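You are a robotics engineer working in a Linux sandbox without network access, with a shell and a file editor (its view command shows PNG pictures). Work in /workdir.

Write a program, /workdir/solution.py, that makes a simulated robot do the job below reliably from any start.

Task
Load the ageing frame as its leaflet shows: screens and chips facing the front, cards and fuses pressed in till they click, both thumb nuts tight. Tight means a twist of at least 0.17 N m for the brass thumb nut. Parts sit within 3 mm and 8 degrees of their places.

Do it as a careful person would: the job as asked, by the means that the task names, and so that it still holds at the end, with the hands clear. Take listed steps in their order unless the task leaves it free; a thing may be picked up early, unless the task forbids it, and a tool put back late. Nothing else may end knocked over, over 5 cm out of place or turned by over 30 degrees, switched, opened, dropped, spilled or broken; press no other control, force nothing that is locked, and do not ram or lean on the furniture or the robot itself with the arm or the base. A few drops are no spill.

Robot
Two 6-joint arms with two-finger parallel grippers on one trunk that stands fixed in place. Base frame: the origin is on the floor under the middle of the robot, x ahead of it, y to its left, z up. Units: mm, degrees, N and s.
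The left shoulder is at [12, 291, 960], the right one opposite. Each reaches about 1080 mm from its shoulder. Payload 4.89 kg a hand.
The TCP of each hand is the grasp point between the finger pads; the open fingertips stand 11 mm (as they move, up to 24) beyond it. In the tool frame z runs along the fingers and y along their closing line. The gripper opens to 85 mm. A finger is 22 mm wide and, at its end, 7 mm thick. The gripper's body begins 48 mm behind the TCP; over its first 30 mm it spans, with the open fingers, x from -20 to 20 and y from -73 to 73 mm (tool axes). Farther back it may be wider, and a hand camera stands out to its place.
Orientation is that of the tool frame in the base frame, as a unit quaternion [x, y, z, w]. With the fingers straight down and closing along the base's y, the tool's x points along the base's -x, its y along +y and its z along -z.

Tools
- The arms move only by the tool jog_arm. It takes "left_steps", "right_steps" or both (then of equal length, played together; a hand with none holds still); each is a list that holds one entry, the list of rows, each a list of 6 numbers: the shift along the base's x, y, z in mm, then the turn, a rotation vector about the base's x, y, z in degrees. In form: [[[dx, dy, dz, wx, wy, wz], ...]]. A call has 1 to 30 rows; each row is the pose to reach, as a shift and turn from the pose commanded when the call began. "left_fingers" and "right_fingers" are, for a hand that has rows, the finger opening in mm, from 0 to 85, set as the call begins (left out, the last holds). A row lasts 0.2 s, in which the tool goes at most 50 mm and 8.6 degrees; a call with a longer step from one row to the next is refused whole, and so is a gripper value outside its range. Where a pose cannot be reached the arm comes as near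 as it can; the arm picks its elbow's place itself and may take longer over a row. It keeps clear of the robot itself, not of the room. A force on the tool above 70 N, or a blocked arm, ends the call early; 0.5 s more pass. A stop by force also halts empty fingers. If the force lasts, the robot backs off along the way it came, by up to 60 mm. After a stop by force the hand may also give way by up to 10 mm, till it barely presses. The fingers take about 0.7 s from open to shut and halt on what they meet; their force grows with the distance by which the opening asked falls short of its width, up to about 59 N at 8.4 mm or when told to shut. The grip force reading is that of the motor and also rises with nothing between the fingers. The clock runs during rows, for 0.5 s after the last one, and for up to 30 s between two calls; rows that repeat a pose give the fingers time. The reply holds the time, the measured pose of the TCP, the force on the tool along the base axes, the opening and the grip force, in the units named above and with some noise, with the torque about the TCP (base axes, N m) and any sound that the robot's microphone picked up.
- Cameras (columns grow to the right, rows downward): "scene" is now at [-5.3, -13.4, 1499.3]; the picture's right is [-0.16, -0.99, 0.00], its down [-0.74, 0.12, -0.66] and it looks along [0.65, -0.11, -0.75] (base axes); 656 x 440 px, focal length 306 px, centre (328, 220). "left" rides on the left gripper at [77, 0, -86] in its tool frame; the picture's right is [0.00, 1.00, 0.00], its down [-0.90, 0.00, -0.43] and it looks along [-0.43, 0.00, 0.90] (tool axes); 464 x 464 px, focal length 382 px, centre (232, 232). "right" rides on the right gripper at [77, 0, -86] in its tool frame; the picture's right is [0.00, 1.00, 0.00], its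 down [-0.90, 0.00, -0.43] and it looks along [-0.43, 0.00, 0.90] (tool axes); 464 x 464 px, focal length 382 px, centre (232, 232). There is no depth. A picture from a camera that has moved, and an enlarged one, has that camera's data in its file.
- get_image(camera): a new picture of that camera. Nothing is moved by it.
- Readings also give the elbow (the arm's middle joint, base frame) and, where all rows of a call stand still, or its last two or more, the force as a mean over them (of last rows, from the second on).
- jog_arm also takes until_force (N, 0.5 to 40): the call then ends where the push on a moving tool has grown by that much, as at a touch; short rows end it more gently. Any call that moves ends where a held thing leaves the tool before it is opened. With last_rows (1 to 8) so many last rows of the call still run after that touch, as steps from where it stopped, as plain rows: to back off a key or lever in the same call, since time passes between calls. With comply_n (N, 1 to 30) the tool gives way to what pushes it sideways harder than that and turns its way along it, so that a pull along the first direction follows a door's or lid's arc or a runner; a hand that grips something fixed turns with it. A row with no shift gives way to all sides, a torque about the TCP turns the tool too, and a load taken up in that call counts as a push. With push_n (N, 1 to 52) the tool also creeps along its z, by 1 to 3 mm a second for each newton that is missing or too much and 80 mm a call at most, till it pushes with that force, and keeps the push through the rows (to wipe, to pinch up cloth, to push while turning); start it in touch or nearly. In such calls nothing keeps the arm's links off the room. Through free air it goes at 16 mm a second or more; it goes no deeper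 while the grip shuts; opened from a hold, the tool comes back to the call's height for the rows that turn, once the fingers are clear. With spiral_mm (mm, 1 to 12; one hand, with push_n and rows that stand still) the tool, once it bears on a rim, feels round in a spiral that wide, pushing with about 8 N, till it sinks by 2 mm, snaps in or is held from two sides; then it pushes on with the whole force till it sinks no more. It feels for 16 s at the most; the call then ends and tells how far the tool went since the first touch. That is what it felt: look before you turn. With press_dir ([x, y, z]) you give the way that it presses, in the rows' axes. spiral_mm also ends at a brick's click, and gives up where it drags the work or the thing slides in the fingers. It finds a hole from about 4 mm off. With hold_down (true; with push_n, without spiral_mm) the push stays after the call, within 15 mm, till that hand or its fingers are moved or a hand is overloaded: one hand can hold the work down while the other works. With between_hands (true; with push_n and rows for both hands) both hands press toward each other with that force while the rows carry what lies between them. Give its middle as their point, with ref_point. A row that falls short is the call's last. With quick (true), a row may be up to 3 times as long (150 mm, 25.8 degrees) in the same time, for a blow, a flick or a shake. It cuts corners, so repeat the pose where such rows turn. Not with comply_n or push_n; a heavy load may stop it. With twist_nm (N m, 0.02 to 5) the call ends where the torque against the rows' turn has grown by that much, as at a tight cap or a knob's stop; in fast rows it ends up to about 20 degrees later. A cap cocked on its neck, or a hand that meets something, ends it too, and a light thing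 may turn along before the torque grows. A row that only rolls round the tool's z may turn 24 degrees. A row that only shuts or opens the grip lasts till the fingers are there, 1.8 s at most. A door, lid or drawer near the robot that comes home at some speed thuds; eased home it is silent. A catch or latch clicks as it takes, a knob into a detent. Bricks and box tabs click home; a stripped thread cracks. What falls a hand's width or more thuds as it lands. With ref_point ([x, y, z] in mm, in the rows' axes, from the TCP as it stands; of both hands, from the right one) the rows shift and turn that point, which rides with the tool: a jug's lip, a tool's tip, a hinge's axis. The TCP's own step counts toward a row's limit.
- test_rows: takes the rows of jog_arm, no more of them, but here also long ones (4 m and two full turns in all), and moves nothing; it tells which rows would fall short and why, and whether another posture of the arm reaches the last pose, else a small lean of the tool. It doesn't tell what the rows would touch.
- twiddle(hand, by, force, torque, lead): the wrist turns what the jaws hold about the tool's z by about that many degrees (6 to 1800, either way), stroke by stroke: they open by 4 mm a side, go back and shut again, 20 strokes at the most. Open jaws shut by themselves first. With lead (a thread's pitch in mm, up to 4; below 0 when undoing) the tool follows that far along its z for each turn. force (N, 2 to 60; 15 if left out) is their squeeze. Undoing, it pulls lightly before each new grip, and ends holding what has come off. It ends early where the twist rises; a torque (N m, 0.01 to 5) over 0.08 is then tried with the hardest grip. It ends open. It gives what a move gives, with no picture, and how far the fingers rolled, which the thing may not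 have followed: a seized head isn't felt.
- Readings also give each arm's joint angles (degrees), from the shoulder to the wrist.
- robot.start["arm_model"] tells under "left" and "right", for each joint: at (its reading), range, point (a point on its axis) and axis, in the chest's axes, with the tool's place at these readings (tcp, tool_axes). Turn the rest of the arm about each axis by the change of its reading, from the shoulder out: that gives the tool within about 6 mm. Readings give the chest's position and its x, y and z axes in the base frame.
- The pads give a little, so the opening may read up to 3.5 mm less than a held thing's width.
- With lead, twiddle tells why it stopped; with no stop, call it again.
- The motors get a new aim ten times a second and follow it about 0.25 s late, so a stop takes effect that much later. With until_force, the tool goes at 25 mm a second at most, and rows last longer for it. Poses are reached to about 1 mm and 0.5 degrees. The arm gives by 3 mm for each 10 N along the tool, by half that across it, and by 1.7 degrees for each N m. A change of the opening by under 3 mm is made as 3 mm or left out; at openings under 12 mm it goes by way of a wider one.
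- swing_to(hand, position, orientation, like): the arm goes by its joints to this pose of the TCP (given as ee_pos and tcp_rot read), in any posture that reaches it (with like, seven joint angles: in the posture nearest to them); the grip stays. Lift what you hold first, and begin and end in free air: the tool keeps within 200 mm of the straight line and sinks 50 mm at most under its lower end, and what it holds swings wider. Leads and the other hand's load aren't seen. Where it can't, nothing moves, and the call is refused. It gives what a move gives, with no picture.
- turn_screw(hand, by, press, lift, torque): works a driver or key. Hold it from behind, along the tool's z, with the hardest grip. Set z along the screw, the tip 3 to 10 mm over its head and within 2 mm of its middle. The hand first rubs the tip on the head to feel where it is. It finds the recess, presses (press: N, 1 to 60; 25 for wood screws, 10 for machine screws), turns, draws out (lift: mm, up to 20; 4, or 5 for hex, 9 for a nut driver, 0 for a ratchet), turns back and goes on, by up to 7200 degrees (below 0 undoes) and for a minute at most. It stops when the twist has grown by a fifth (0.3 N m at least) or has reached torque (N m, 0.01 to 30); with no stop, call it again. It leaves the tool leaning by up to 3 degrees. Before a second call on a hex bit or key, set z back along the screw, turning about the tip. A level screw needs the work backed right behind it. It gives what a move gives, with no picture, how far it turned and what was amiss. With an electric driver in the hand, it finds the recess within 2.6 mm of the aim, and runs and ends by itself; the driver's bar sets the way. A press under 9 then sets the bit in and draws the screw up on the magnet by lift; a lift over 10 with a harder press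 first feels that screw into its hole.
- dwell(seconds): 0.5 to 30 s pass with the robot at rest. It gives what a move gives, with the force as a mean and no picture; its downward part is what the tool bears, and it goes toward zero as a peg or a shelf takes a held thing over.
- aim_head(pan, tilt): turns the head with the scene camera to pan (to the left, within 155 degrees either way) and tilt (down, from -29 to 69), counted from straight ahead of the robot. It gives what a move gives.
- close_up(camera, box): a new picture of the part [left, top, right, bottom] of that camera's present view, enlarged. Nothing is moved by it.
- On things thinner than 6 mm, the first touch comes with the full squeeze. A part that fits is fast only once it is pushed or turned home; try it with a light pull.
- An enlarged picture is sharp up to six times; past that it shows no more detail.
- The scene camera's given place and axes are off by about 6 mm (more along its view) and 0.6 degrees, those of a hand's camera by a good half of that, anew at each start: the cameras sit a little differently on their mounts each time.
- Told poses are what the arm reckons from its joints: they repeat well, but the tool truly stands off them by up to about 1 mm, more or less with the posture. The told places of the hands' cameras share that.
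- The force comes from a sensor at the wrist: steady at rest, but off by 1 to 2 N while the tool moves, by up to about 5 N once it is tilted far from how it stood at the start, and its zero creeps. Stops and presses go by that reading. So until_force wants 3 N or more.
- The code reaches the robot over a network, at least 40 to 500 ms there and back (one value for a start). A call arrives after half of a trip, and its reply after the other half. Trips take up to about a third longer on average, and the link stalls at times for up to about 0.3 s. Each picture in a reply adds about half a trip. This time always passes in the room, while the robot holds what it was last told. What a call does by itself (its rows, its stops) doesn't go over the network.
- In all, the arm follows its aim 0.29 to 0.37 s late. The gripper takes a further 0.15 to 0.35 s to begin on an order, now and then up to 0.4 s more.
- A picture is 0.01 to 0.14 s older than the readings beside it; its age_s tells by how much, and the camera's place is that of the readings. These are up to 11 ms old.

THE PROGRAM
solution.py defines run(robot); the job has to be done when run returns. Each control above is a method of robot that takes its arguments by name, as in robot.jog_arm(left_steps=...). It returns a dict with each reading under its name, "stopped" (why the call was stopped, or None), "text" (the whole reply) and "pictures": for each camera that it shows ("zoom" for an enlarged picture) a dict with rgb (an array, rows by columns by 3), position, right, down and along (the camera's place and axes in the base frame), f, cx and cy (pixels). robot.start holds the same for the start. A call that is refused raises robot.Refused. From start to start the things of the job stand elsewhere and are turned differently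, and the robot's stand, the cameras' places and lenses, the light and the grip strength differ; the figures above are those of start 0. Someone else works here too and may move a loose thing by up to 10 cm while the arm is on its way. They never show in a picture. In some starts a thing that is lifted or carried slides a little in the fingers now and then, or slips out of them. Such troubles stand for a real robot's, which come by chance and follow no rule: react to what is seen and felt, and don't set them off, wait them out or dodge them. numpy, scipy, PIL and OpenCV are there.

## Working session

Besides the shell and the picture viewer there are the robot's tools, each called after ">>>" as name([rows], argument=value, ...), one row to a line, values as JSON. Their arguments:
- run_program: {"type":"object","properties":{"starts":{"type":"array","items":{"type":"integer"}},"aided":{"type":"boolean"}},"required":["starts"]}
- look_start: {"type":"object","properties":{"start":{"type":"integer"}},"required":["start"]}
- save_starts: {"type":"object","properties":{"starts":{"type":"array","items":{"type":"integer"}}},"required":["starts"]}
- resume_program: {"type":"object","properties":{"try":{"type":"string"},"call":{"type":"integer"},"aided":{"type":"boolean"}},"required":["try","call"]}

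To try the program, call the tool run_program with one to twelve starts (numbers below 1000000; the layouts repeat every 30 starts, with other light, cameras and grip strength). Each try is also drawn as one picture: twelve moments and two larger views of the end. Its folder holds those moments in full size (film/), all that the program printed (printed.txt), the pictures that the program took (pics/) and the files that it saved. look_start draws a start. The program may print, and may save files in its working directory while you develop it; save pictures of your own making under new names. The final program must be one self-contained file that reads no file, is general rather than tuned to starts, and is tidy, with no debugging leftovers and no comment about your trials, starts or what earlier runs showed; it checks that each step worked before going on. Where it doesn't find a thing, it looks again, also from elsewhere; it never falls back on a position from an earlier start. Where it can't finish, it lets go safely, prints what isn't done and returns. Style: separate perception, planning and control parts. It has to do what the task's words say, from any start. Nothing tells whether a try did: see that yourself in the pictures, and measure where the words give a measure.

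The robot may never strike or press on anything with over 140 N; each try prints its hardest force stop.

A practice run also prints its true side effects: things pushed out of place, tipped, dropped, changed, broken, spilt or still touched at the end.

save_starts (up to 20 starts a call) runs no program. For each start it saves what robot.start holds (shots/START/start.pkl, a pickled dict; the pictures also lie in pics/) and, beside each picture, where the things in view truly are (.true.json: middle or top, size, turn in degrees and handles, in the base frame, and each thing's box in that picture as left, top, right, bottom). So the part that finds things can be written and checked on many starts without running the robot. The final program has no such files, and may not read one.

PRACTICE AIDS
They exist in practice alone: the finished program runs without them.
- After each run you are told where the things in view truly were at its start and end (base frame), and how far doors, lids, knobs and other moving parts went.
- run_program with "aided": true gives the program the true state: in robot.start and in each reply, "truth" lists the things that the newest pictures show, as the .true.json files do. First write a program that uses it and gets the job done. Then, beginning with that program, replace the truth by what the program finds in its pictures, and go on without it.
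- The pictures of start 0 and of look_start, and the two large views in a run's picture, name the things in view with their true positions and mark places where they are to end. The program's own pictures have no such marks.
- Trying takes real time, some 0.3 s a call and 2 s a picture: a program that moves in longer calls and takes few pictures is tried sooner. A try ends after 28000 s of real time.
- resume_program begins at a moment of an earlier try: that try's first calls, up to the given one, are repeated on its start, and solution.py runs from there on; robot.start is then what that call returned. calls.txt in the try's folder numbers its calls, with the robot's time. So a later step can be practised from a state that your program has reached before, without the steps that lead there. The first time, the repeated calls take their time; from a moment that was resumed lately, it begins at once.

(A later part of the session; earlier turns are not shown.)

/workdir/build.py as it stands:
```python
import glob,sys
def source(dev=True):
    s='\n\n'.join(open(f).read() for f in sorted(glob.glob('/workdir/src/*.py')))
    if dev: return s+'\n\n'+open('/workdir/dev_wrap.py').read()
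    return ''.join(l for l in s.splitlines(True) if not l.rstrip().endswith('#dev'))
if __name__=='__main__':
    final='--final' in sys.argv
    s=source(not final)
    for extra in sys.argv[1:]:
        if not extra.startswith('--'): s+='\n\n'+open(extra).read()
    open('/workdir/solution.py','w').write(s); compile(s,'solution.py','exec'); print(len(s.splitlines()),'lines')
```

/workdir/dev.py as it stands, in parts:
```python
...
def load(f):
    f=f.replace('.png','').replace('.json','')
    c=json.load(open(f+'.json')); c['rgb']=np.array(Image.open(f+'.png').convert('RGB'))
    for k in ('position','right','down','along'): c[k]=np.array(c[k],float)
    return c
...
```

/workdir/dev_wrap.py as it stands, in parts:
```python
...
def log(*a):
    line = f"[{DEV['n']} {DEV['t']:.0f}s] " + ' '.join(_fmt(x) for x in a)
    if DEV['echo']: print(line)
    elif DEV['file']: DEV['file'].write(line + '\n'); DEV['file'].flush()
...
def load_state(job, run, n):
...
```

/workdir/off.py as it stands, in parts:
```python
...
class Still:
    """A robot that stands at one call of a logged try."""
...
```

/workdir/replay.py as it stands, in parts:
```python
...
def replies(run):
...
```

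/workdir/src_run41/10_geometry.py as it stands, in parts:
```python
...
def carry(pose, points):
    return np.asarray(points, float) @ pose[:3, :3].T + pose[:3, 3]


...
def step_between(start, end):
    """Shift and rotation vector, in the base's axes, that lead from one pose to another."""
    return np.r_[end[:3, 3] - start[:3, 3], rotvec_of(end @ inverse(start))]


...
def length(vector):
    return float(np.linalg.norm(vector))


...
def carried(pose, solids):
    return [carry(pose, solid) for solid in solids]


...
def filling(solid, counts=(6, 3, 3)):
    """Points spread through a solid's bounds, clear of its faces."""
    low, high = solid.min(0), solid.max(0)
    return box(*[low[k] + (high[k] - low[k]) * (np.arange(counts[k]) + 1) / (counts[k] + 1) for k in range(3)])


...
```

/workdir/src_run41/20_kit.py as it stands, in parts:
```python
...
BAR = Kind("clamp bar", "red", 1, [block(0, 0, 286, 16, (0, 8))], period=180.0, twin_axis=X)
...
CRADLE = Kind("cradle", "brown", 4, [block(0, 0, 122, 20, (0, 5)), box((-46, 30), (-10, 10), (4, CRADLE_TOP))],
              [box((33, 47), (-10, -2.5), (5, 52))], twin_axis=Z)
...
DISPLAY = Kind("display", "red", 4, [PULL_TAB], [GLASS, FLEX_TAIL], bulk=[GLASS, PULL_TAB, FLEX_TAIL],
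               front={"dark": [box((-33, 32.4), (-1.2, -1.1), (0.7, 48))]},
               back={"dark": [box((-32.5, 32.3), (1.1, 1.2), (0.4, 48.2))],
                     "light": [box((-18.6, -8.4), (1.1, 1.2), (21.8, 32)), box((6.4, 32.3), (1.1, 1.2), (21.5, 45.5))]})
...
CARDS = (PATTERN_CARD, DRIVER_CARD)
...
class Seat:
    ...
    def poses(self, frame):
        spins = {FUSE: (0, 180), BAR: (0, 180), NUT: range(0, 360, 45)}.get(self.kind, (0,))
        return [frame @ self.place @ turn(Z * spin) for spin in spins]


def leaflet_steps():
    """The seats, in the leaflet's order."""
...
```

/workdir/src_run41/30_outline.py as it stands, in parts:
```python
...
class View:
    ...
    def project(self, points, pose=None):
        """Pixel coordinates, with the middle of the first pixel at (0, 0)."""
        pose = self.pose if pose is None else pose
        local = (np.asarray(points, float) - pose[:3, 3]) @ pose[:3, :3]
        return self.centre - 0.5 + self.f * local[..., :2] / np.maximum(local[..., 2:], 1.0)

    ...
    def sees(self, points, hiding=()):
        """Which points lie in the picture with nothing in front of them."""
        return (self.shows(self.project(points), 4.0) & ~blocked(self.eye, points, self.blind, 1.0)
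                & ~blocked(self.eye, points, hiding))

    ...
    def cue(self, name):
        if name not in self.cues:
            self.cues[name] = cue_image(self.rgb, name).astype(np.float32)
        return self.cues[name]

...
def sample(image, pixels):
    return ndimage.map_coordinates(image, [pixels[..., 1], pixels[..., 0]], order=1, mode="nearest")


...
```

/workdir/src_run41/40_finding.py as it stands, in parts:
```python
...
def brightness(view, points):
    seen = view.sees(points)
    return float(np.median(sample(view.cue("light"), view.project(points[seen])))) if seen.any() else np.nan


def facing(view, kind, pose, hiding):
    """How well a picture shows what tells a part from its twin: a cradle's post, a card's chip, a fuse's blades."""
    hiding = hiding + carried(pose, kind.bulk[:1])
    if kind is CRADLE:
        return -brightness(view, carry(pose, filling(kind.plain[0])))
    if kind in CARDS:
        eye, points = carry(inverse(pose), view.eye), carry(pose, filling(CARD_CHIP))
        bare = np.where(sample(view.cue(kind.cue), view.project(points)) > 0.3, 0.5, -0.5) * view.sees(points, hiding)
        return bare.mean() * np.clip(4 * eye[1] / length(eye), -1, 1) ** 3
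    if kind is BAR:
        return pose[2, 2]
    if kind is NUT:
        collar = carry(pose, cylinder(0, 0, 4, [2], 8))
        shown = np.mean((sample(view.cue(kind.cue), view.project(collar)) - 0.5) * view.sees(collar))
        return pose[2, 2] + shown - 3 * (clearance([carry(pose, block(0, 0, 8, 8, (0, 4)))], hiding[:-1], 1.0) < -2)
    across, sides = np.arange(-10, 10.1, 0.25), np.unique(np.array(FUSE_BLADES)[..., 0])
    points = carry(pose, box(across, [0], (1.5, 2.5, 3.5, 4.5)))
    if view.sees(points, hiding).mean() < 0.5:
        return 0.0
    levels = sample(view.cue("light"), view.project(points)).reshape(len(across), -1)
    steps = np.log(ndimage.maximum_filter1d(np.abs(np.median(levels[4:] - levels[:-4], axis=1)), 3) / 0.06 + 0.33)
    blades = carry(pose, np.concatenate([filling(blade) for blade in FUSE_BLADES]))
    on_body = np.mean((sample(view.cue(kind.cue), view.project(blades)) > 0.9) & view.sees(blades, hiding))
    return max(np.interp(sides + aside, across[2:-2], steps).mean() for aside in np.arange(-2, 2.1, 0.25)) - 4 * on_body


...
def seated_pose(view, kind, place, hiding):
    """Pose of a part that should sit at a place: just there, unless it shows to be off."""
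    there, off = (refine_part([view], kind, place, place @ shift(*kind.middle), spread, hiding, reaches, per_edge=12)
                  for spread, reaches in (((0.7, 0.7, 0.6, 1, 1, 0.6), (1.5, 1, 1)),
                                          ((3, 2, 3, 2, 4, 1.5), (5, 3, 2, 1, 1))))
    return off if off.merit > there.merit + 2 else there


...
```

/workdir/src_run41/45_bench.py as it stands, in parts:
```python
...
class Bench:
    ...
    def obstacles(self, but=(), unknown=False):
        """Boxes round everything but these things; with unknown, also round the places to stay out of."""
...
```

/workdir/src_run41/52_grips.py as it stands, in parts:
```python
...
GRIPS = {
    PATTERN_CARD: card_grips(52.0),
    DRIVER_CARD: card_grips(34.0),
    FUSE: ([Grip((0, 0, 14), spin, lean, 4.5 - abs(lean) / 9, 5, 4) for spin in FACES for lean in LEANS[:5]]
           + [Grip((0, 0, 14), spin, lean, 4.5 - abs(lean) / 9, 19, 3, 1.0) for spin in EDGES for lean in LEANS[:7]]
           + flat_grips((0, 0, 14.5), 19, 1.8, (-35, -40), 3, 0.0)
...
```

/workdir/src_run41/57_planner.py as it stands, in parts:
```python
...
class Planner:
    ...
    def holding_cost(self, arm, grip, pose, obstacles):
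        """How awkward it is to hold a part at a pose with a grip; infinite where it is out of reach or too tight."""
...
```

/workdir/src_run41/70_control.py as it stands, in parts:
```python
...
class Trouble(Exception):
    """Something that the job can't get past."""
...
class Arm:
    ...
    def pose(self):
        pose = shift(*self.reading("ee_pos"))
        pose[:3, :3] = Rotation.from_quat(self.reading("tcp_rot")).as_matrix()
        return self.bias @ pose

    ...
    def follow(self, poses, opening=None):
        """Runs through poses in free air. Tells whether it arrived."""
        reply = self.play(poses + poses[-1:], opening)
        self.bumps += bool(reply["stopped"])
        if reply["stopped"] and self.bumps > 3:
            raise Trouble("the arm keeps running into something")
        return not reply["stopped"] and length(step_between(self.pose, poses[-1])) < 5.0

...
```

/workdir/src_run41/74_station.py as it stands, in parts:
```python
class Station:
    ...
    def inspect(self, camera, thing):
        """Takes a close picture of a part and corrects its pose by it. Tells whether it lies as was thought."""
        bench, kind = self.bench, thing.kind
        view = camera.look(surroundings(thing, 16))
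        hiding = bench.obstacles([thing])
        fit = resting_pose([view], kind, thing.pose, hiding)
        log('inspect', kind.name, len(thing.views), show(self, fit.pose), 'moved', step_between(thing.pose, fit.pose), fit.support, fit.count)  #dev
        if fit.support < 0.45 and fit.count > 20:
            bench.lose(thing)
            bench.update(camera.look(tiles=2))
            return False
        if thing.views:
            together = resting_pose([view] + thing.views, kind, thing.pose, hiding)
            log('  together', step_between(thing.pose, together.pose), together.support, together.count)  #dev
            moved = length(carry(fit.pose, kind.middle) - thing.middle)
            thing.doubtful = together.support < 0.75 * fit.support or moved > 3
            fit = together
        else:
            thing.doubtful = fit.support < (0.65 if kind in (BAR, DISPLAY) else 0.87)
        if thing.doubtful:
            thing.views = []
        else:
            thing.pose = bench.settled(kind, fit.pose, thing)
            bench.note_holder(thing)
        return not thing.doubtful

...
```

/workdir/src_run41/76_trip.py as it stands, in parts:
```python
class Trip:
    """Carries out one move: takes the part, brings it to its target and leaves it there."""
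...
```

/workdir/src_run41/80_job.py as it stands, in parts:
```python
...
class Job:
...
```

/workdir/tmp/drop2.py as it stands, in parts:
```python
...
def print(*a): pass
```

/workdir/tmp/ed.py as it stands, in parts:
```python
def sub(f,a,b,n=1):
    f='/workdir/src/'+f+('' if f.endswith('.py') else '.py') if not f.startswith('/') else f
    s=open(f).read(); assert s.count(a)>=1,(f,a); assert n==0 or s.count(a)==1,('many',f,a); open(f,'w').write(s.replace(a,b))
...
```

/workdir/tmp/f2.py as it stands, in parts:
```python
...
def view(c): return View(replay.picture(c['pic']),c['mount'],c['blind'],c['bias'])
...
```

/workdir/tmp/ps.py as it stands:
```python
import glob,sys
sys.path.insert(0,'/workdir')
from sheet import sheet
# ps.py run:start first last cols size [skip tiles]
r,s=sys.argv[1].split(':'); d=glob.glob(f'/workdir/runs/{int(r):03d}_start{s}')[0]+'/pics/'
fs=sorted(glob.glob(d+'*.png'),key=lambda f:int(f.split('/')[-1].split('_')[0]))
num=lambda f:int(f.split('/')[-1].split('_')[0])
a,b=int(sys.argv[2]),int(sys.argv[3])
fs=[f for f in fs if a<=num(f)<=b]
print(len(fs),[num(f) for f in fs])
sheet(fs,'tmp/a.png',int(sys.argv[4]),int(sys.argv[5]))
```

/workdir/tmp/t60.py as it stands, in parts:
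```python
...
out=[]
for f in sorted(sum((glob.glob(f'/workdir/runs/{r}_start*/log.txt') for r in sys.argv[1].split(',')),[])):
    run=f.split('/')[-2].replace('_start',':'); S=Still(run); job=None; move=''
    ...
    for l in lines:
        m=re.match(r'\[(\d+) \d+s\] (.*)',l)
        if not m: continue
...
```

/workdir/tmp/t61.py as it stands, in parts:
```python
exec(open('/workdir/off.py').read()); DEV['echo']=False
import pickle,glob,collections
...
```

View /workdir/tmp/a.png

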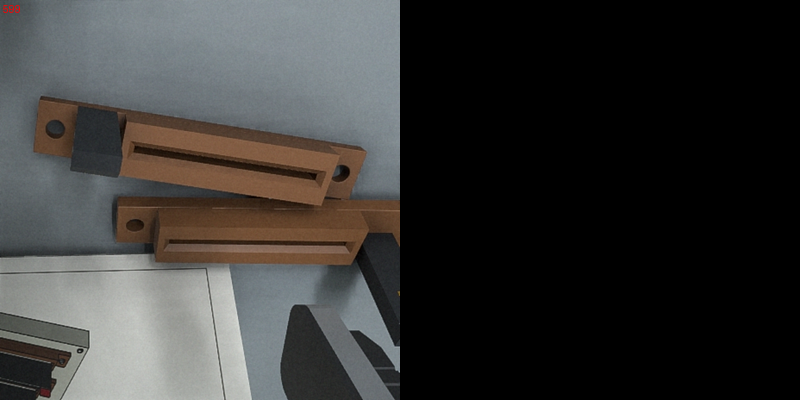

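```bash
cd /workdir && python3 - <<'E'
import sys; sys.path.insert(0,'tmp')
from ed import sub
sub('src/40_finding.py','''    if kind is CRADLE:
        return -brightness(view, carry(pose, filling(kind.plain[0])))
''','''    if kind is CRADLE:
        post = carry(pose, filling(kind.plain[0], (4, 3, 12)))
        seen = view.sees(post, hiding + carried(pose, kind.coloured))
        return -brightness(view, post) - 4 * np.mean((sample(view.cue(kind.cue), view.project(post)) > 0.4) & seen)
''')
sub('src/40_finding.py','''    """Pose of a part that should sit at a place: just there, unless it shows to be off."""
    there, off =''','''    """Pose of a part that should sit at a place: just there, unless it shows to be off or to face the other way."""
    if kind is CRADLE or kind in CARDS:
        lead = facing(view, kind, place @ kind.twin, hiding) - facing(view, kind, place, hiding)
        log('reversed?', kind.name, lead)  #dev
        place = place @ kind.twin if lead > 0.6 else place
    there, off =''')
sub('src/74_station.py','''            thing.doubtful = fit.support < (0.65 if kind in (BAR, DISPLAY) else 0.87)
''','''            turned_round = length(step_between(thing.pose, fit.pose)[3:]) > 90
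            thing.doubtful = turned_round or fit.support < (0.65 if kind in (BAR, DISPLAY) else 0.87)
''')
E
cat tmp/ed.py; python3 - <<'E'
import sys,glob,collections,re
sys.path.insert(0,'/workdir'); import pickle
C=collections.Counter()
for f in glob.glob('/workdir/runs/0[2-4]*/replies.pkl'):
    with open(f,'rb') as h:
        while True:
            try: n,name,kw,r=pickle.load(h)
            except Exception: break
            if name=='jog_arm' and r.get('stopped') and 'until_force' not in kw and 'push_n' not in kw: C[re.sub(r'\d+','#',r['stopped'])[:150]]+=1
for k,v in C.most_common(): print(v,k)
E
```

```text
def sub(f,a,b,n=1):
    f='/workdir/src/'+f+('' if f.endswith('.py') else '.py') if not f.startswith('/') else f
    s=open(f).read(); assert s.count(a)>=1,(f,a); assert n==0 or s.count(a)==1,('many',f,a); open(f,'w').write(s.replace(a,b))
def cut(f,a,b,new=''):
    """replaces from a up to (not including) b; b None = end of file"""
    f='/workdir/src/'+f+('' if f.endswith('.py') else '.py')
    s=open(f).read(); i=s.index(a); j=len(s) if b is None else s.index(b,i+1); open(f,'w').write(s[:i]+new+s[j:])
42 stopped in row # (right hand): the held thing left the tool; the commanded pose is now the measured one
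2 stopped in row # (left hand): the held thing left the tool; the commanded pose is now the measured one
2 stopped in row # (right hand): the force on the tool passed its limit at # N (the readings are from after the stop); the commanded pose is now the meaTraceback (most recent call last):
  File "<stdin>", line 3, in <module>
  File "/workdir/tmp/ed.py", line 3, in sub
    s=open(f).read(); assert s.count(a)>=1,(f,a); assert n==0 or s.count(a)==1,('many',f,a); open(f,'w').write(s.replace(a,b))
      ~~~~^^^
FileNotFoundError: [Errno 2] No such file or directory: '/workdir/src/src/40_finding.py'
```

```bash
cd /workdir && cat > tmp/t62.py <<'E'
exec(open('/workdir/off.py').read()); DEV['echo']=False
import glob,re,pickle,sys,collections
SE={s.name:s for s in leaflet_steps()}
R=collections.defaultdict(list)
for f in sorted(sum((glob.glob(f'/workdir/runs/{r}_start*/log.txt') for r in sys.argv[1].split(',')),[])):
    run=f.split('/')[-2].replace('_start',':'); S=Still(run); move=''; todo=[]; last=None
    for l in open(f).read().splitlines():
        m=re.match(r'\[(\d+) \d+s\] (.*)',l)
        if not m: continue
        n,t=int(m[1]),m[2]
        if t.startswith('MOVE'): move=t[5:].split(' seat')[0]
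        if t.startswith('seated') and move in SE and float(t.split(']')[1].split()[0])>.72: todo.append(('seated',n,move))
        elif t.startswith('review'): last=t[7:].split(' [')[0]; todo.append(('review',n,last))
        elif t.startswith('  closely'): todo.append(('closely',n,last))
    V={}
    for what,n,name in todo:
        seat=SE[name]; kind=seat.kind
        if not (kind is CRADLE or kind in CARDS): continue
        if n not in V:
            job=Job(S); load_state(job,run,n); st=job.station
            cam=S.by[n][1]['camera']; v=seen(st,S,n,cam)
            if cam=='left': b=st.arms[1].bias; v.told=b@v.told; v.pose=b@v.pose
            V={n:(st,v)}
        st,v=V[n]; pose=seat.poses(st.bench.frame)[0]
        own=[t for t in st.bench.things if t.kind is kind and length(t.middle-carry(pose,kind.middle))<15]
        hiding=st.bench.obstacles(own)
        R[kind.name,what].append((facing(v,kind,pose@kind.twin,hiding)-facing(v,kind,pose,hiding),run,n,name))
for k,rows in R.items():
    A=np.array([r[0] for r in rows]); print(k,len(A),np.nanpercentile(A,[0,5,25,50,75,95,99,100]).round(2),'nan',np.isnan(A).sum(),[rows[i][1:] for i in np.argsort(-np.nan_to_num(A,nan=-9))[:2]])
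E
(python3 tmp/t62.py 031,033,030 > tmp/t62a.txt 2>&1 &) ; python3 tmp/t62.py 037,041,029,028; sleep 15; cat tmp/t62a.txt
```

```text
('blue pattern card', 'seated') 37 [0. 0. 0. 0. 0. 0. 0. 0.] nan 0 [('028:60', 52, 'pattern card'), ('028:64', 61, 'pattern card')]
('green driver card', 'seated') 152 [0. 0. 0. 0. 0. 0. 0. 0.] nan 0 [('028:60', 74, 'driver card 1'), ('028:60', 96, 'driver card 2')]
('cradle', 'seated') 144 [-1.4  -1.11 -1.05 -1.01 -0.97 -0.84 -0.71 -0.57] nan 0 [('029:77', 423, 'cradle 4'), ('037:154', 454, 'cradle 3')]
('blue pattern card', 'review') 37 [-0.93 -0.8  -0.59 -0.37 -0.26  0.02  0.13  0.15] nan 0 [('028:65', 379, 'pattern card'), ('028:65', 298, 'pattern card')]
('green driver card', 'review') 148 [-1.   -0.96 -0.81 -0.67 -0.56 -0.38 -0.33 -0.26] nan 0 [('037:154', 574, 'driver card 2'), ('028:64', 560, 'driver card 2')]
('cradle', 'review') 140 [-1.55 -1.3  -1.12 -0.98 -0.82 -0.63 -0.54 -0.5 ] nan 8 [('029:66', 575, 'cradle 4'), ('029:66', 575, 'cradle 3')]
('green driver card', 'closely') 4 [-1.  -1.  -1.  -0.5  0.   0.   0.   0. ] nan 0 [('029:65', 525, 'driver card 4'), ('041:57', 568, 'driver card 4')]
('blue pattern card', 'seated') 31 [ 0. -0.  0.  0.  0.  0.  0.  0.] nan 0 [('030:100', 58, 'pattern card'), ('030:101', 53, 'pattern card')]
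('green driver card', 'seated') 132 [ 0. -0.  0.  0.  0.  0. -0.  0.] nan 0 [('030:100', 81, 'driver card 1'), ('030:100', 150, 'driver card 2')]
('cradle', 'seated') 135 [-1.35 -1.28 -1.06 -1.01 -0.97 -0.84 -0.6  -0.35] nan 0 [('030:100', 706, 'cradle 4'), ('030:96', 598, 'cradle 1')]
('blue pattern card', 'review') 67 [-0.78 -0.69 -0.44 -0.3  -0.22  0.    0.15  0.15] nan 0 [('033:125', 767, 'pattern card'), ('033:125', 845, 'pattern card')]
('green driver card', 'review') 255 [-1.   -0.93 -0.74 -0.63 -0.56 -0.4   0.    0.15] nan 0 [('030:101', 894, 'driver card 1'), ('030:101', 898, 'driver card 4')]
('cradle', 'review') 245 [-1.44 -1.22 -1.09 -1.   -0.89 -0.67 -0.45 -0.26] nan 13 [('033:127', 1172, 'cradle 4'), ('030:94', 1144, 'cradle 4')]
('green driver card', 'closely') 4 [-0.93 -0.79 -0.23  0.    0.03  0.09  0.11  0.11] nan 0 [('030:101', 898, 'driver card 1'), ('030:101', 896, 'driver card 1')]
('cradle', 'closely') 9 [-0.8  -0.8  -0.79 -0.78 -0.54 -0.5  -0.48 -0.48] nan 0 [('030:95', 1819, 'cradle 3'), ('030:95', 1499, 'cradle 3')]
```

```bash
cd /workdir && python3 - <<'E'
import sys; sys.path.insert(0,'tmp')
from ed import sub
sub('40_finding.py','''    if kind is CRADLE:
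        return -brightness(view, carry(pose, filling(kind.plain[0])))
''','''    if kind is CRADLE:
        post = carry(pose, filling(kind.plain[0], (4, 3, 12)))
        seen = view.sees(post, hiding + carried(pose, kind.coloured))
        return -brightness(view, post) - 4 * np.mean((sample(view.cue(kind.cue), view.project(post)) > 0.4) & seen)
''')
sub('40_finding.py','''    """Pose of a part that should sit at a place: just there, unless it shows to be off."""
    there, off =''','''    """Pose of a part that should sit at a place: just there, unless it shows to be off or to face the other way."""
    if kind is CRADLE or kind in CARDS:
        lead = facing(view, kind, place @ kind.twin, hiding) - facing(view, kind, place, hiding)
        log('reversed?', kind.name, lead)  #dev
        place = place @ kind.twin if lead > 0.6 else place
    there, off =''')
sub('74_station.py','''            thing.doubtful = fit.support < (0.65 if kind in (BAR, DISPLAY) else 0.87)
''','''            turned_round = length(step_between(thing.pose, fit.pose)[3:]) > 90
            thing.doubtful = turned_round or fit.support < (0.65 if kind in (BAR, DISPLAY) else 0.87)
''')
sub('70_control.py','''        self.bumps += bool(reply["stopped"])
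        if reply["stopped"] and self.bumps > 3:
            raise Trouble("the arm keeps running into something")
''','''        if reply["stopped"] and "left the tool" not in reply["stopped"]:
            self.bumps += 1
            if self.bumps > 3:
                raise Trouble("the arm keeps running into something")
''')
E
python3 tmp/t62.py 037,030 | grep cradle; python3 tmp/ps.py 42:201 100 330 10 190
```

```text
('cradle', 'seated') 95 [-5.09 -5.03 -4.94 -4.84 -4.5  -2.4  -1.8  -1.65] nan 0 [('030:96', 598, 'cradle 1'), ('030:93', 713, 'cradle 1')]
('cradle', 'review') 144 [-4.32 -2.96 -2.64 -2.38 -2.15 -1.99 -1.89 -1.8 ] nan 13 [('030:98', 1117, 'cradle 3'), ('030:100', 794, 'cradle 4')]
('cradle', 'closely') 9 [-4.73 -4.73 -4.59 -3.63 -3.46 -3.32 -3.31 -3.31] nan 0 [('030:95', 949, 'cradle 3'), ('030:95', 1819, 'cradle 3')]
65 [107, 108, 119, 122, 132, 133, 141, 142, 147, 158, 159, 170, 173, 181, 182, 192, 193, 195, 196, 204, 205, 207, 208, 216, 217, 221, 222, 226, 227, 232, 241, 242, 251, 252, 256, 257, 258, 259, 260, 263, 264, 265, 266, 268, 270, 273, 283, 284, 293, 294, 298, 299, 300, 301, 302, 305, 306, 307, 308, 309, 311, 313, 316, 326, 327]
```

View /workdir/tmp/a.png

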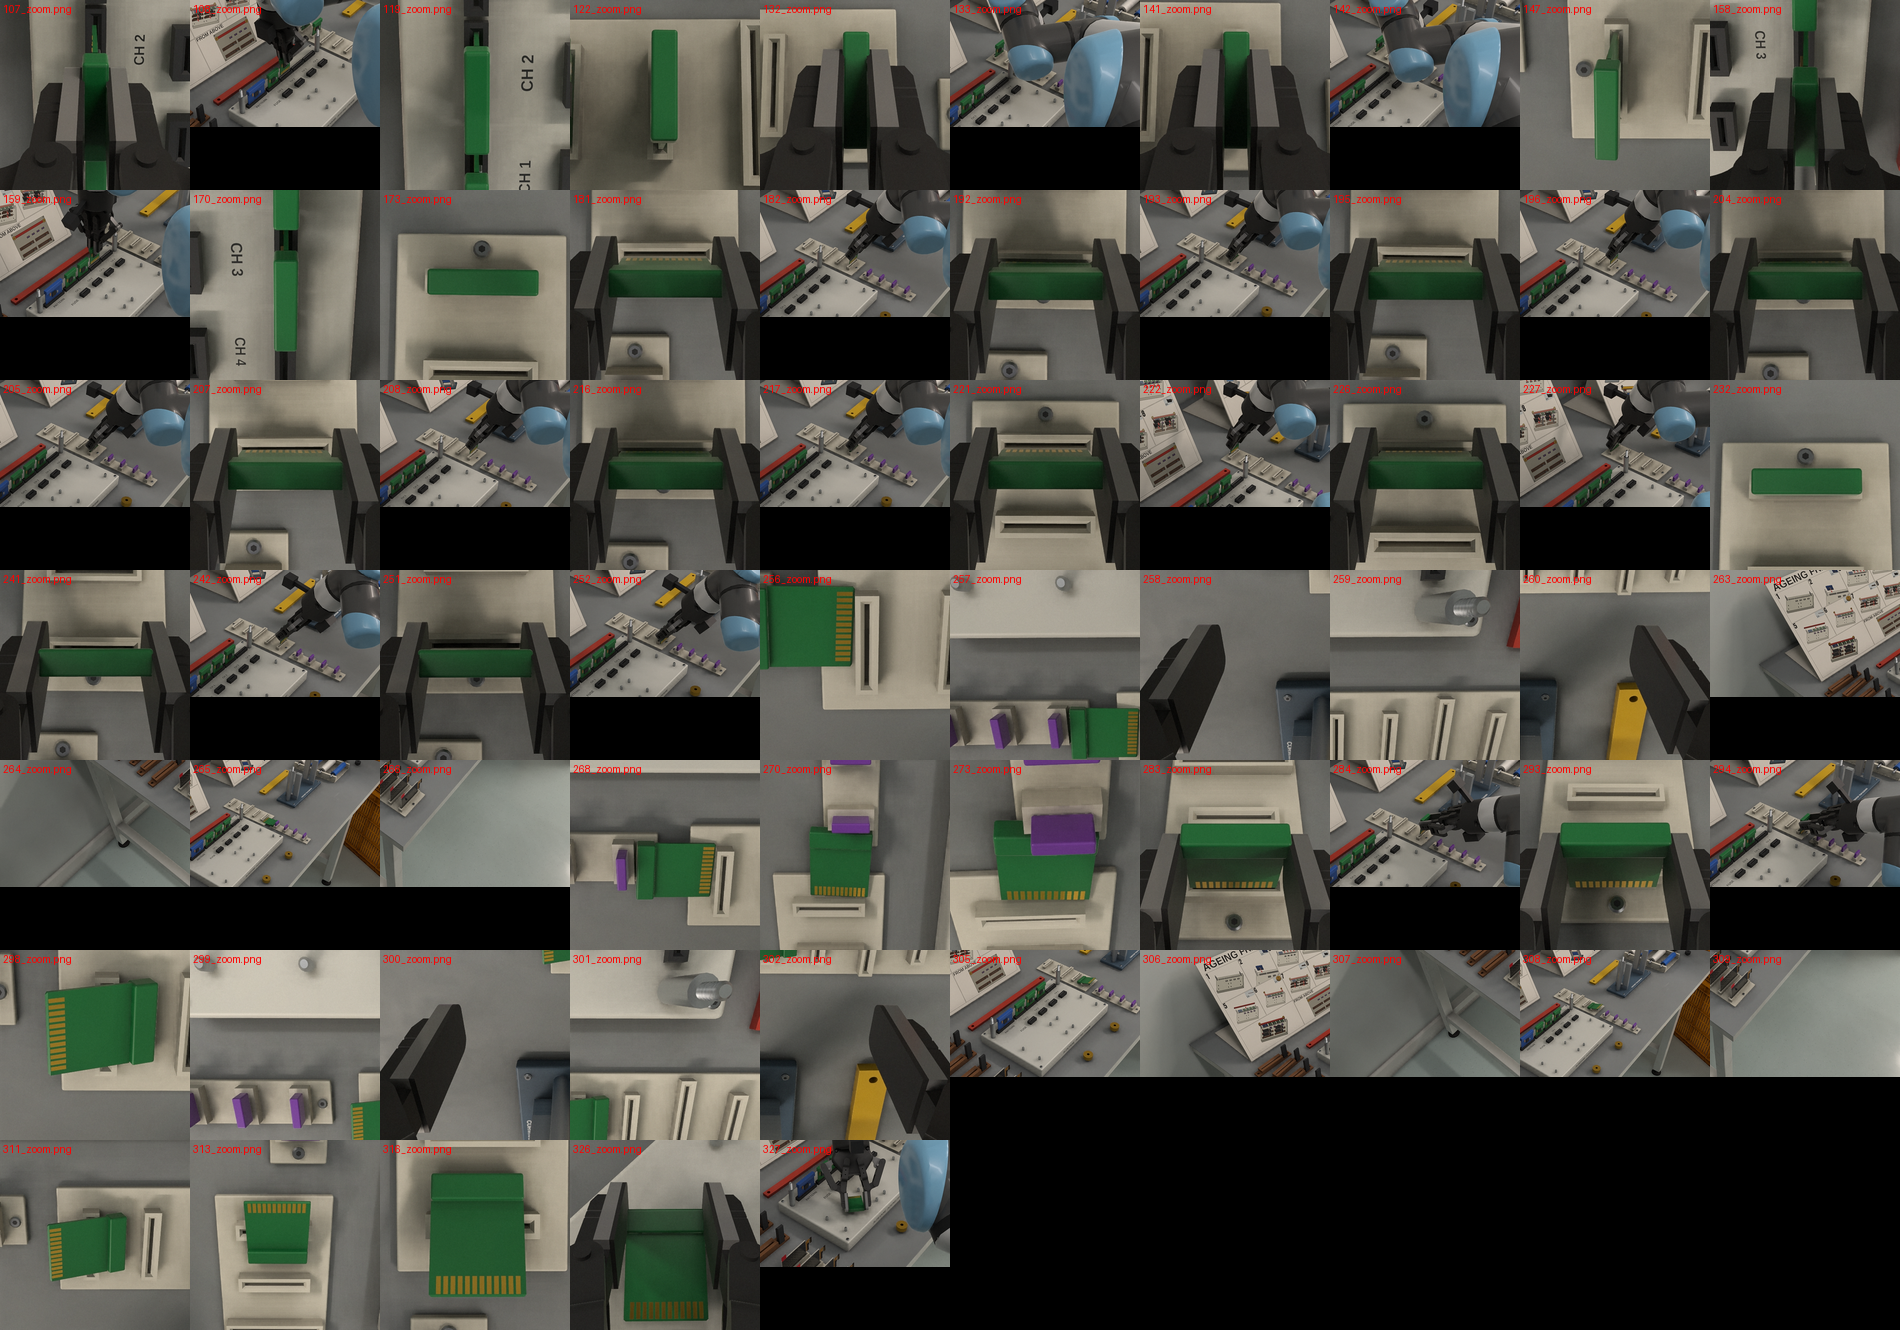

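```bash
cd /workdir && cat > tmp/flip.py <<'E'
_run, _steps, _sight = run, leaflet_steps, Trip.sight
FLIPS = []
def sight(self):
    _sight(self)
    if self.seat and self.seat.name in FLIPS:
        FLIPS.remove(self.seat.name); log('FLIP', self.seat.name)
        self.thing.pose = self.thing.pose @ self.kind.twin
        self.grip = min((g for g in GRIPS[self.kind] if self.planner.holding_cost(self.arm, g, self.target, self.planner.obstacles(self.thing)) < np.inf),
                        key=lambda g: self.planner.holding_cost(self.arm, g, self.thing.pose, self.planner.obstacles(self.thing)))
Trip.sight = sight
def run(robot):
    global leaflet_steps
    bar = [t['centre'] for t in robot.start['truth'] if 'bar' in t['name']]
    x = bar[0][0] if bar else 0
    if x > 880: leaflet_steps = lambda: _steps()[:5]
    elif 680 < x < 880:
        leaflet_steps = lambda: [s for s in _steps() if s.name in ('driver card 1', 'driver card 2') or s.kind in (CRADLE, DISPLAY)]
        FLIPS.extend(['driver card 2', 'cradle 2', 'cradle 3'])
    _run(robot)
E
python3 build.py tmp/flip.py; cat src/57_planner.py
```

```text
2712 lines
class Move:
    """One part's trip in one hand: to its seat, or, where seat is None, to a rest on the way.

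    After a makeshift move it is open how the part will come to lie.
    """

    def __init__(self, thing, arm, grip, target, seat, cost, makeshift=False):
        self.thing, self.arm, self.grip, self.target, self.seat, self.cost = thing, arm, grip, target, seat, cost
        self.makeshift = makeshift


class Planner:
    """Chooses the arm, the grip and the rests for a part. Of the arms it needs only their kinematic chains."""

    RELAY_COST, SECOND_ARM_COST, FAILURE_COST, MAKESHIFT_COST = 6.0, 4.0, 4.0, 36.0

    def __init__(self, bench, arms):
        self.bench, self.arms = bench, arms

    def obstacles(self, thing):
        """What the hand has to stay clear of when it handles a part."""
        solids = self.bench.obstacles([thing], unknown=True)
        if not thing.cramped:
            return solids
        return [inset(solid, 2.0) if solid[:, 2].max() > thing.middle[2] and is_near(solid, thing) else solid
                for solid in solids]

    def holding_cost(self, arm, grip, pose, obstacles):
        """How awkward it is to hold a part at a pose with a grip; infinite where it is out of reach or too tight."""
        tool = raised(pose @ grip.pose, 0.5 * grip.by_touch)
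        lean = 180.0 - tilt_of(tool)
        if lean > 62 or abs(tool[2, 1]) > 0.6:
            return np.inf
        hand = hand_solids(grip.opening)
        if clearance(carried(tool, finger_solids(grip.width) + hand), obstacles, 1.0) < 0.3:
            return np.inf
        way = [solid for height in (3, 15, 35) for solid in carried(over(tool, height), hand)]
        gap = clearance(way, obstacles, 3.0)
        joints = arm.chain.solve(tool) if gap > 0.5 else None
        if joints is None or arm.chain.solve(raised(tool, 35), relaxed=True) is None:
            return np.inf
        if clearance(arm.chain.solids(joints), obstacles, 5.0) < 5.0:
            return np.inf
        camera_low = max(-tool[2, 0], 0.0)
        return lean / 12 + 3 * camera_low + (3.0 - gap) + max(0.0, 25 - joints[2]) / 12 + abs(joints[5]) / 400

    def seating_cost(self, arm, grip, seat, pose, obstacles):
        """The same at a seat. A hard push wants the tool upright, and any seat a firm grip."""
        cost = self.holding_cost(arm, grip, pose, obstacles) + 20 * (grip not in GRIPS[seat.kind])
        return cost + seat.clicks * (180.0 - tilt_of(pose @ grip.pose)) / 3

    def holds(self, thing, improvised=()):
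        """Each arm with each grip, and what that choice costs by itself."""
        further = FALLEN_GRIPS[thing.kind] if thing.lies else HEMMED_BAR_GRIPS if thing.kind is BAR else []
        grips = GRIPS[thing.kind] + further + list(improvised)
        return [(arm, grip, grip.cost + k * self.SECOND_ARM_COST + self.FAILURE_COST * thing.failed.count(grip))
                for k, arm in enumerate(self.arms) for grip in grips]

    def direct_move(self, things, seat):
        """The cheapest way to bring one of these parts to a seat in one go, or None."""
        best, least = None, np.inf
        for thing in things:
            obstacles = self.obstacles(thing)
            for arm, grip, cost in self.holds(thing):
                cost += len(thing.failed)
                if cost + (180.0 - tilt_of(thing.pose @ grip.pose)) / 12 >= least:
                    continue
                cost += self.holding_cost(arm, grip, thing.pose, obstacles)
                for target in seat.poses(self.bench.frame) if cost < least else ():
                    total = cost + self.seating_cost(arm, grip, seat, target, obstacles)
                    if total < least:
                        best, least = Move(thing, arm, grip, target, seat, total), total
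        return best

    def open_spots(self, thing):
        """Places where a part can be laid down with room all round: on the frame, or else on the bench."""
        bench, size = self.bench, np.ptp(np.concatenate(thing.kind.bulk), axis=0).max()
        spots = ([bench.frame @ shift(x, -45) for x in (60, -60, 0)]
                 + [bench.ground @ shift(x, -145) for x in (90, 30, -30, -90)]
                 + [bench.ground @ shift(x, y) for x, y in ((-210, 70), (-210, 130), (60, 145), (-60, 145), (0, 145))])
        room = block(0, 0, size + 31, min(size + 17, 90), (0, 9))
        parts = [solid for other in bench.things if other is not thing for solid in other.solids()]
        return [spot for spot in spots if clearance([carry(spot, room)], parts) > 0][:3]

    def rests(self, thing):
        """Poses in which a part can be put down, to be taken again another way."""
        bench, kind = self.bench, thing.kind
        holders = [pose for held, pose in bench.holders if held is kind or kind in CARDS and held is PATTERN_CARD]
        if kind is FUSE and bench.fuse_rack is not None:
            holders = [bench.fuse_rack @ shift(0, y, FUSE_IN_HOLDER) for y in FUSE_HOLDERS]
        stances = [np.eye(4)] + [DISPLAY_ON_SIDE] * (kind is DISPLAY and thing.lies)
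        in_holders = [holder @ turn(Z * spin) @ stance for holder in holders for spin in FACES for stance in stances]
        in_open = []
        if kind in (CRADLE, BAR, NUT):
            in_open += [bench.ground @ shift(x, y) @ turn(Z * yaw)
                        for x, y in ((0, -140), (-90, -140), (90, -140), (-210, 70), (-210, 130), (0, 145))
                        for yaw in (0, 90, 180, -90)]
        if kind is BAR:
            in_open += [bench.ground @ shift(x, y) @ turn(Z * spin)
                        for x, y, spin in itertools.product((0, 30, -30), (134, 160), FACES)]
        if kind is FUSE:
            in_open += [spot @ turn(Z * yaw) @ kind.lying(True) @ turn(Z * spin)
                        for spot, yaw, spin in itertools.product(self.open_spots(thing), (0, 45, -45), FACES)]
        elif thing.lies and kind is not BAR:
            in_open += [spot @ turn(Z * yaw) @ kind.lying(thing.pose[2, 1] > 0)
                        for spot, yaw in itertools.product(self.open_spots(thing), range(0, 360, 45))]
        others = [solid for other in bench.things if other is not thing for solid in other.solids()]
        fixed = self.obstacles(thing)
        in_open = [pose for pose in in_open if clearance(carried(raised(pose, 1.0), kind.bulk), fixed, 1.0) > 0.5]
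        return [pose for pose in in_holders + in_open if clearance(carried(pose, kind.bulk), others, 5.0) >= 5.0]

    def relayed_move(self, thing, seat, improvised=()):
        """The first move of the cheapest way to a seat by one or two rests, or None."""
        obstacles, holds = self.obstacles(thing), self.holds(thing, improvised)
        seats = seat.poses(self.bench.frame)
        poses = [thing.pose] + self.rests(thing)
        costs = np.array([[self.holding_cost(arm, grip, pose, obstacles) for arm, grip, _ in holds] for pose in poses]
                         + [[self.seating_cost(arm, grip, seat, pose, obstacles) for arm, grip, _ in holds]
                            for pose in seats])
        legs = costs[:, None] + costs[None] + [cost for _, _, cost in holds]
        to_go = legs.min(2)[:, -len(seats):].min(1)
        to_go = np.minimum(to_go, (legs.min(2) + to_go + self.RELAY_COST).min(1))
        totals = (legs[0] + to_go[:, None] + self.RELAY_COST + len(thing.failed))[1:-len(seats)]
        if not totals.size or totals.min() == np.inf:
            return None
        rest, hold = np.unravel_index(totals.argmin(), totals.shape)
        return Move(thing, *holds[hold][:2], poses[1 + rest], None, totals.min())

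    def makeshift_move(self, thing, improvised):
        """A move that lifts a part out of a tight spot or an odd attitude, in any grip that holds.

        It lays the part down in the open, as flat as it can.
        """
        bench, kind = self.bench, thing.kind
        obstacles = self.obstacles(thing)
        offers = [(arm, grip, cost) for arm, grip, cost in self.holds(thing, improvised) if grip not in thing.failed]
        options = []
        for arm, grip, cost in offers:
            cost += self.holding_cost(arm, grip, thing.pose, obstacles) / 4
            for tip in [0 * Y] + either_way(25 * Y, 50 * Y, 33 * X) if cost < np.inf else ():
                pose = thing.pose @ grip.pose @ turn(tip) @ inverse(grip.pose)
                slant = 1 - abs(pose[2, 2 if kind in (BAR, NUT) else 1])
                options.append((cost + 12 * slant + length(tip) / 25, arm, grip, pose))
        for cost, arm, grip, pose in sorted(options, key=lambda option: option[0])[:60]:
            fingers = carried(grip.pose, finger_solids(grip.opening))
            lowest = np.concatenate(carried(pose, kind.bulk + fingers))[:, 2].min()
            middle = np.concatenate(carried(pose, kind.bulk)).mean(0)
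            for spot, yaw in itertools.product(self.open_spots(thing), (0, 60, -60, 120, -120)):
                target = spot @ placed(0.5 * Z, yaw - yaw_of(spot)) @ shift(*-middle[:2], -lowest) @ pose
                if (clearance(carried(target, kind.bulk), obstacles, 1.0) > 0.3
                        and self.holding_cost(arm, grip, target, obstacles) < np.inf):
                    return Move(thing, arm, grip, target, None, cost, makeshift=True)
        return None

    def improvised_move(self, thing, seat):
        """A move for a part that the usual grips don't suit, or None."""
        improvised = pinches(thing, self.obstacles(thing))
        relayed = None if thing.kind is FUSE else self.relayed_move(thing, seat, improvised)
        return relayed or self.makeshift_move(thing, improvised)

    def best_move(self, things, seat):
        best = self.direct_move(things, seat)
        if best is None or best.cost > 2 * self.RELAY_COST + 4:
            moves = [best] + [self.relayed_move(thing, seat) for thing in things]
            best = min((move for move in moves if move), key=lambda move: move.cost, default=None)
        studied = [thing for thing in things if not thing.doubtful]
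        if best is None or best.cost > self.MAKESHIFT_COST and seat.kind is FUSE:
            moves = (self.improvised_move(thing, seat) for thing in studied)
            best = next((move for move in moves if move), best)
        if best is None and not all(thing.cramped for thing in studied):
            for thing in studied:
                thing.cramped = True
            return self.best_move(studied, seat)
        return best

    def plan(self, seat):
        """The next move toward filling a seat, or None. A part that has fallen comes first, as it may be in the way."""
        things, space = self.bench.loose(seat.kind), carried(seat.poses(self.bench.frame)[0], seat.kind.bulk)
        things = [thing for thing in things if clearance(thing.solids(), space, 1.0) < 0] or things
        fallen = [thing for thing in things if len(thing.failed) < 3 and (
            thing.lies and seat.kind is not FUSE or clearance(thing.solids(), [self.bench.over_frame], 1.0) < 0)]
        return fallen and self.best_move(fallen, seat) or self.best_move(things, seat)

    def is_free(self, arm, pose, opening):
        """Whether a hand can stand at a pose with room to spare."""
        joints = arm.chain.solve(pose, relaxed=True)
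        return joints is not None and clearance(carried(pose, hand_solids(opening)) + arm.chain.solids(joints),
                                                self.bench.obstacles(unknown=True), 8.0) >= 8.0

    def sighting(self, arm, tool, kind):
        """Pose near a grip, and opening, from which the hand's camera sees the part well."""
        back = 190 if kind is BAR else 55
        aside = shift(*carry(self.bench.frame, -45 * Y) - self.bench.frame[:3, 3]) if kind is DISPLAY else np.eye(4)
        for distance, rise in ((back, 0), (back, 20), (55, 20), (45, 40), (20, 60), (0, 60), (0, 90)):
            pose = aside @ raised(hover_pose(tool, distance), rise)
            if self.is_free(arm, pose, WIDE_OPEN):
                return pose, WIDE_OPEN
        return over(tool, 35), None

    def lookouts(self, point, distance, spins, camera_seats):
        """Arms and poses from which a hand's camera looks at a point, the handiest first."""
        for arm, lean, spin in itertools.product(self.arms, (0, 15, 30), spins):
            pose = viewpoint(arm.chain, camera_seats[arm], point, yaw_of(self.bench.frame) + spin, lean, distance)
            if self.is_free(arm, pose, WIDE_OPEN):
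                yield arm, pose

    def press_grip(self, arm, thing, top):
        """The handiest way to set the shut fingers on a part's top, or None."""
        obstacles = self.obstacles(thing)
        grips = [Grip((0, 0, 0), spin, lean, -11 * np.sin(np.radians(abs(lean))), 0, 0)
                 for spin in FACES + EDGES for lean in LEANS[:5]]
        costs = [self.holding_cost(arm, grip, top, obstacles) for grip in grips]
        return grips[int(np.argmin(costs))] if min(costs) < np.inf else None
```

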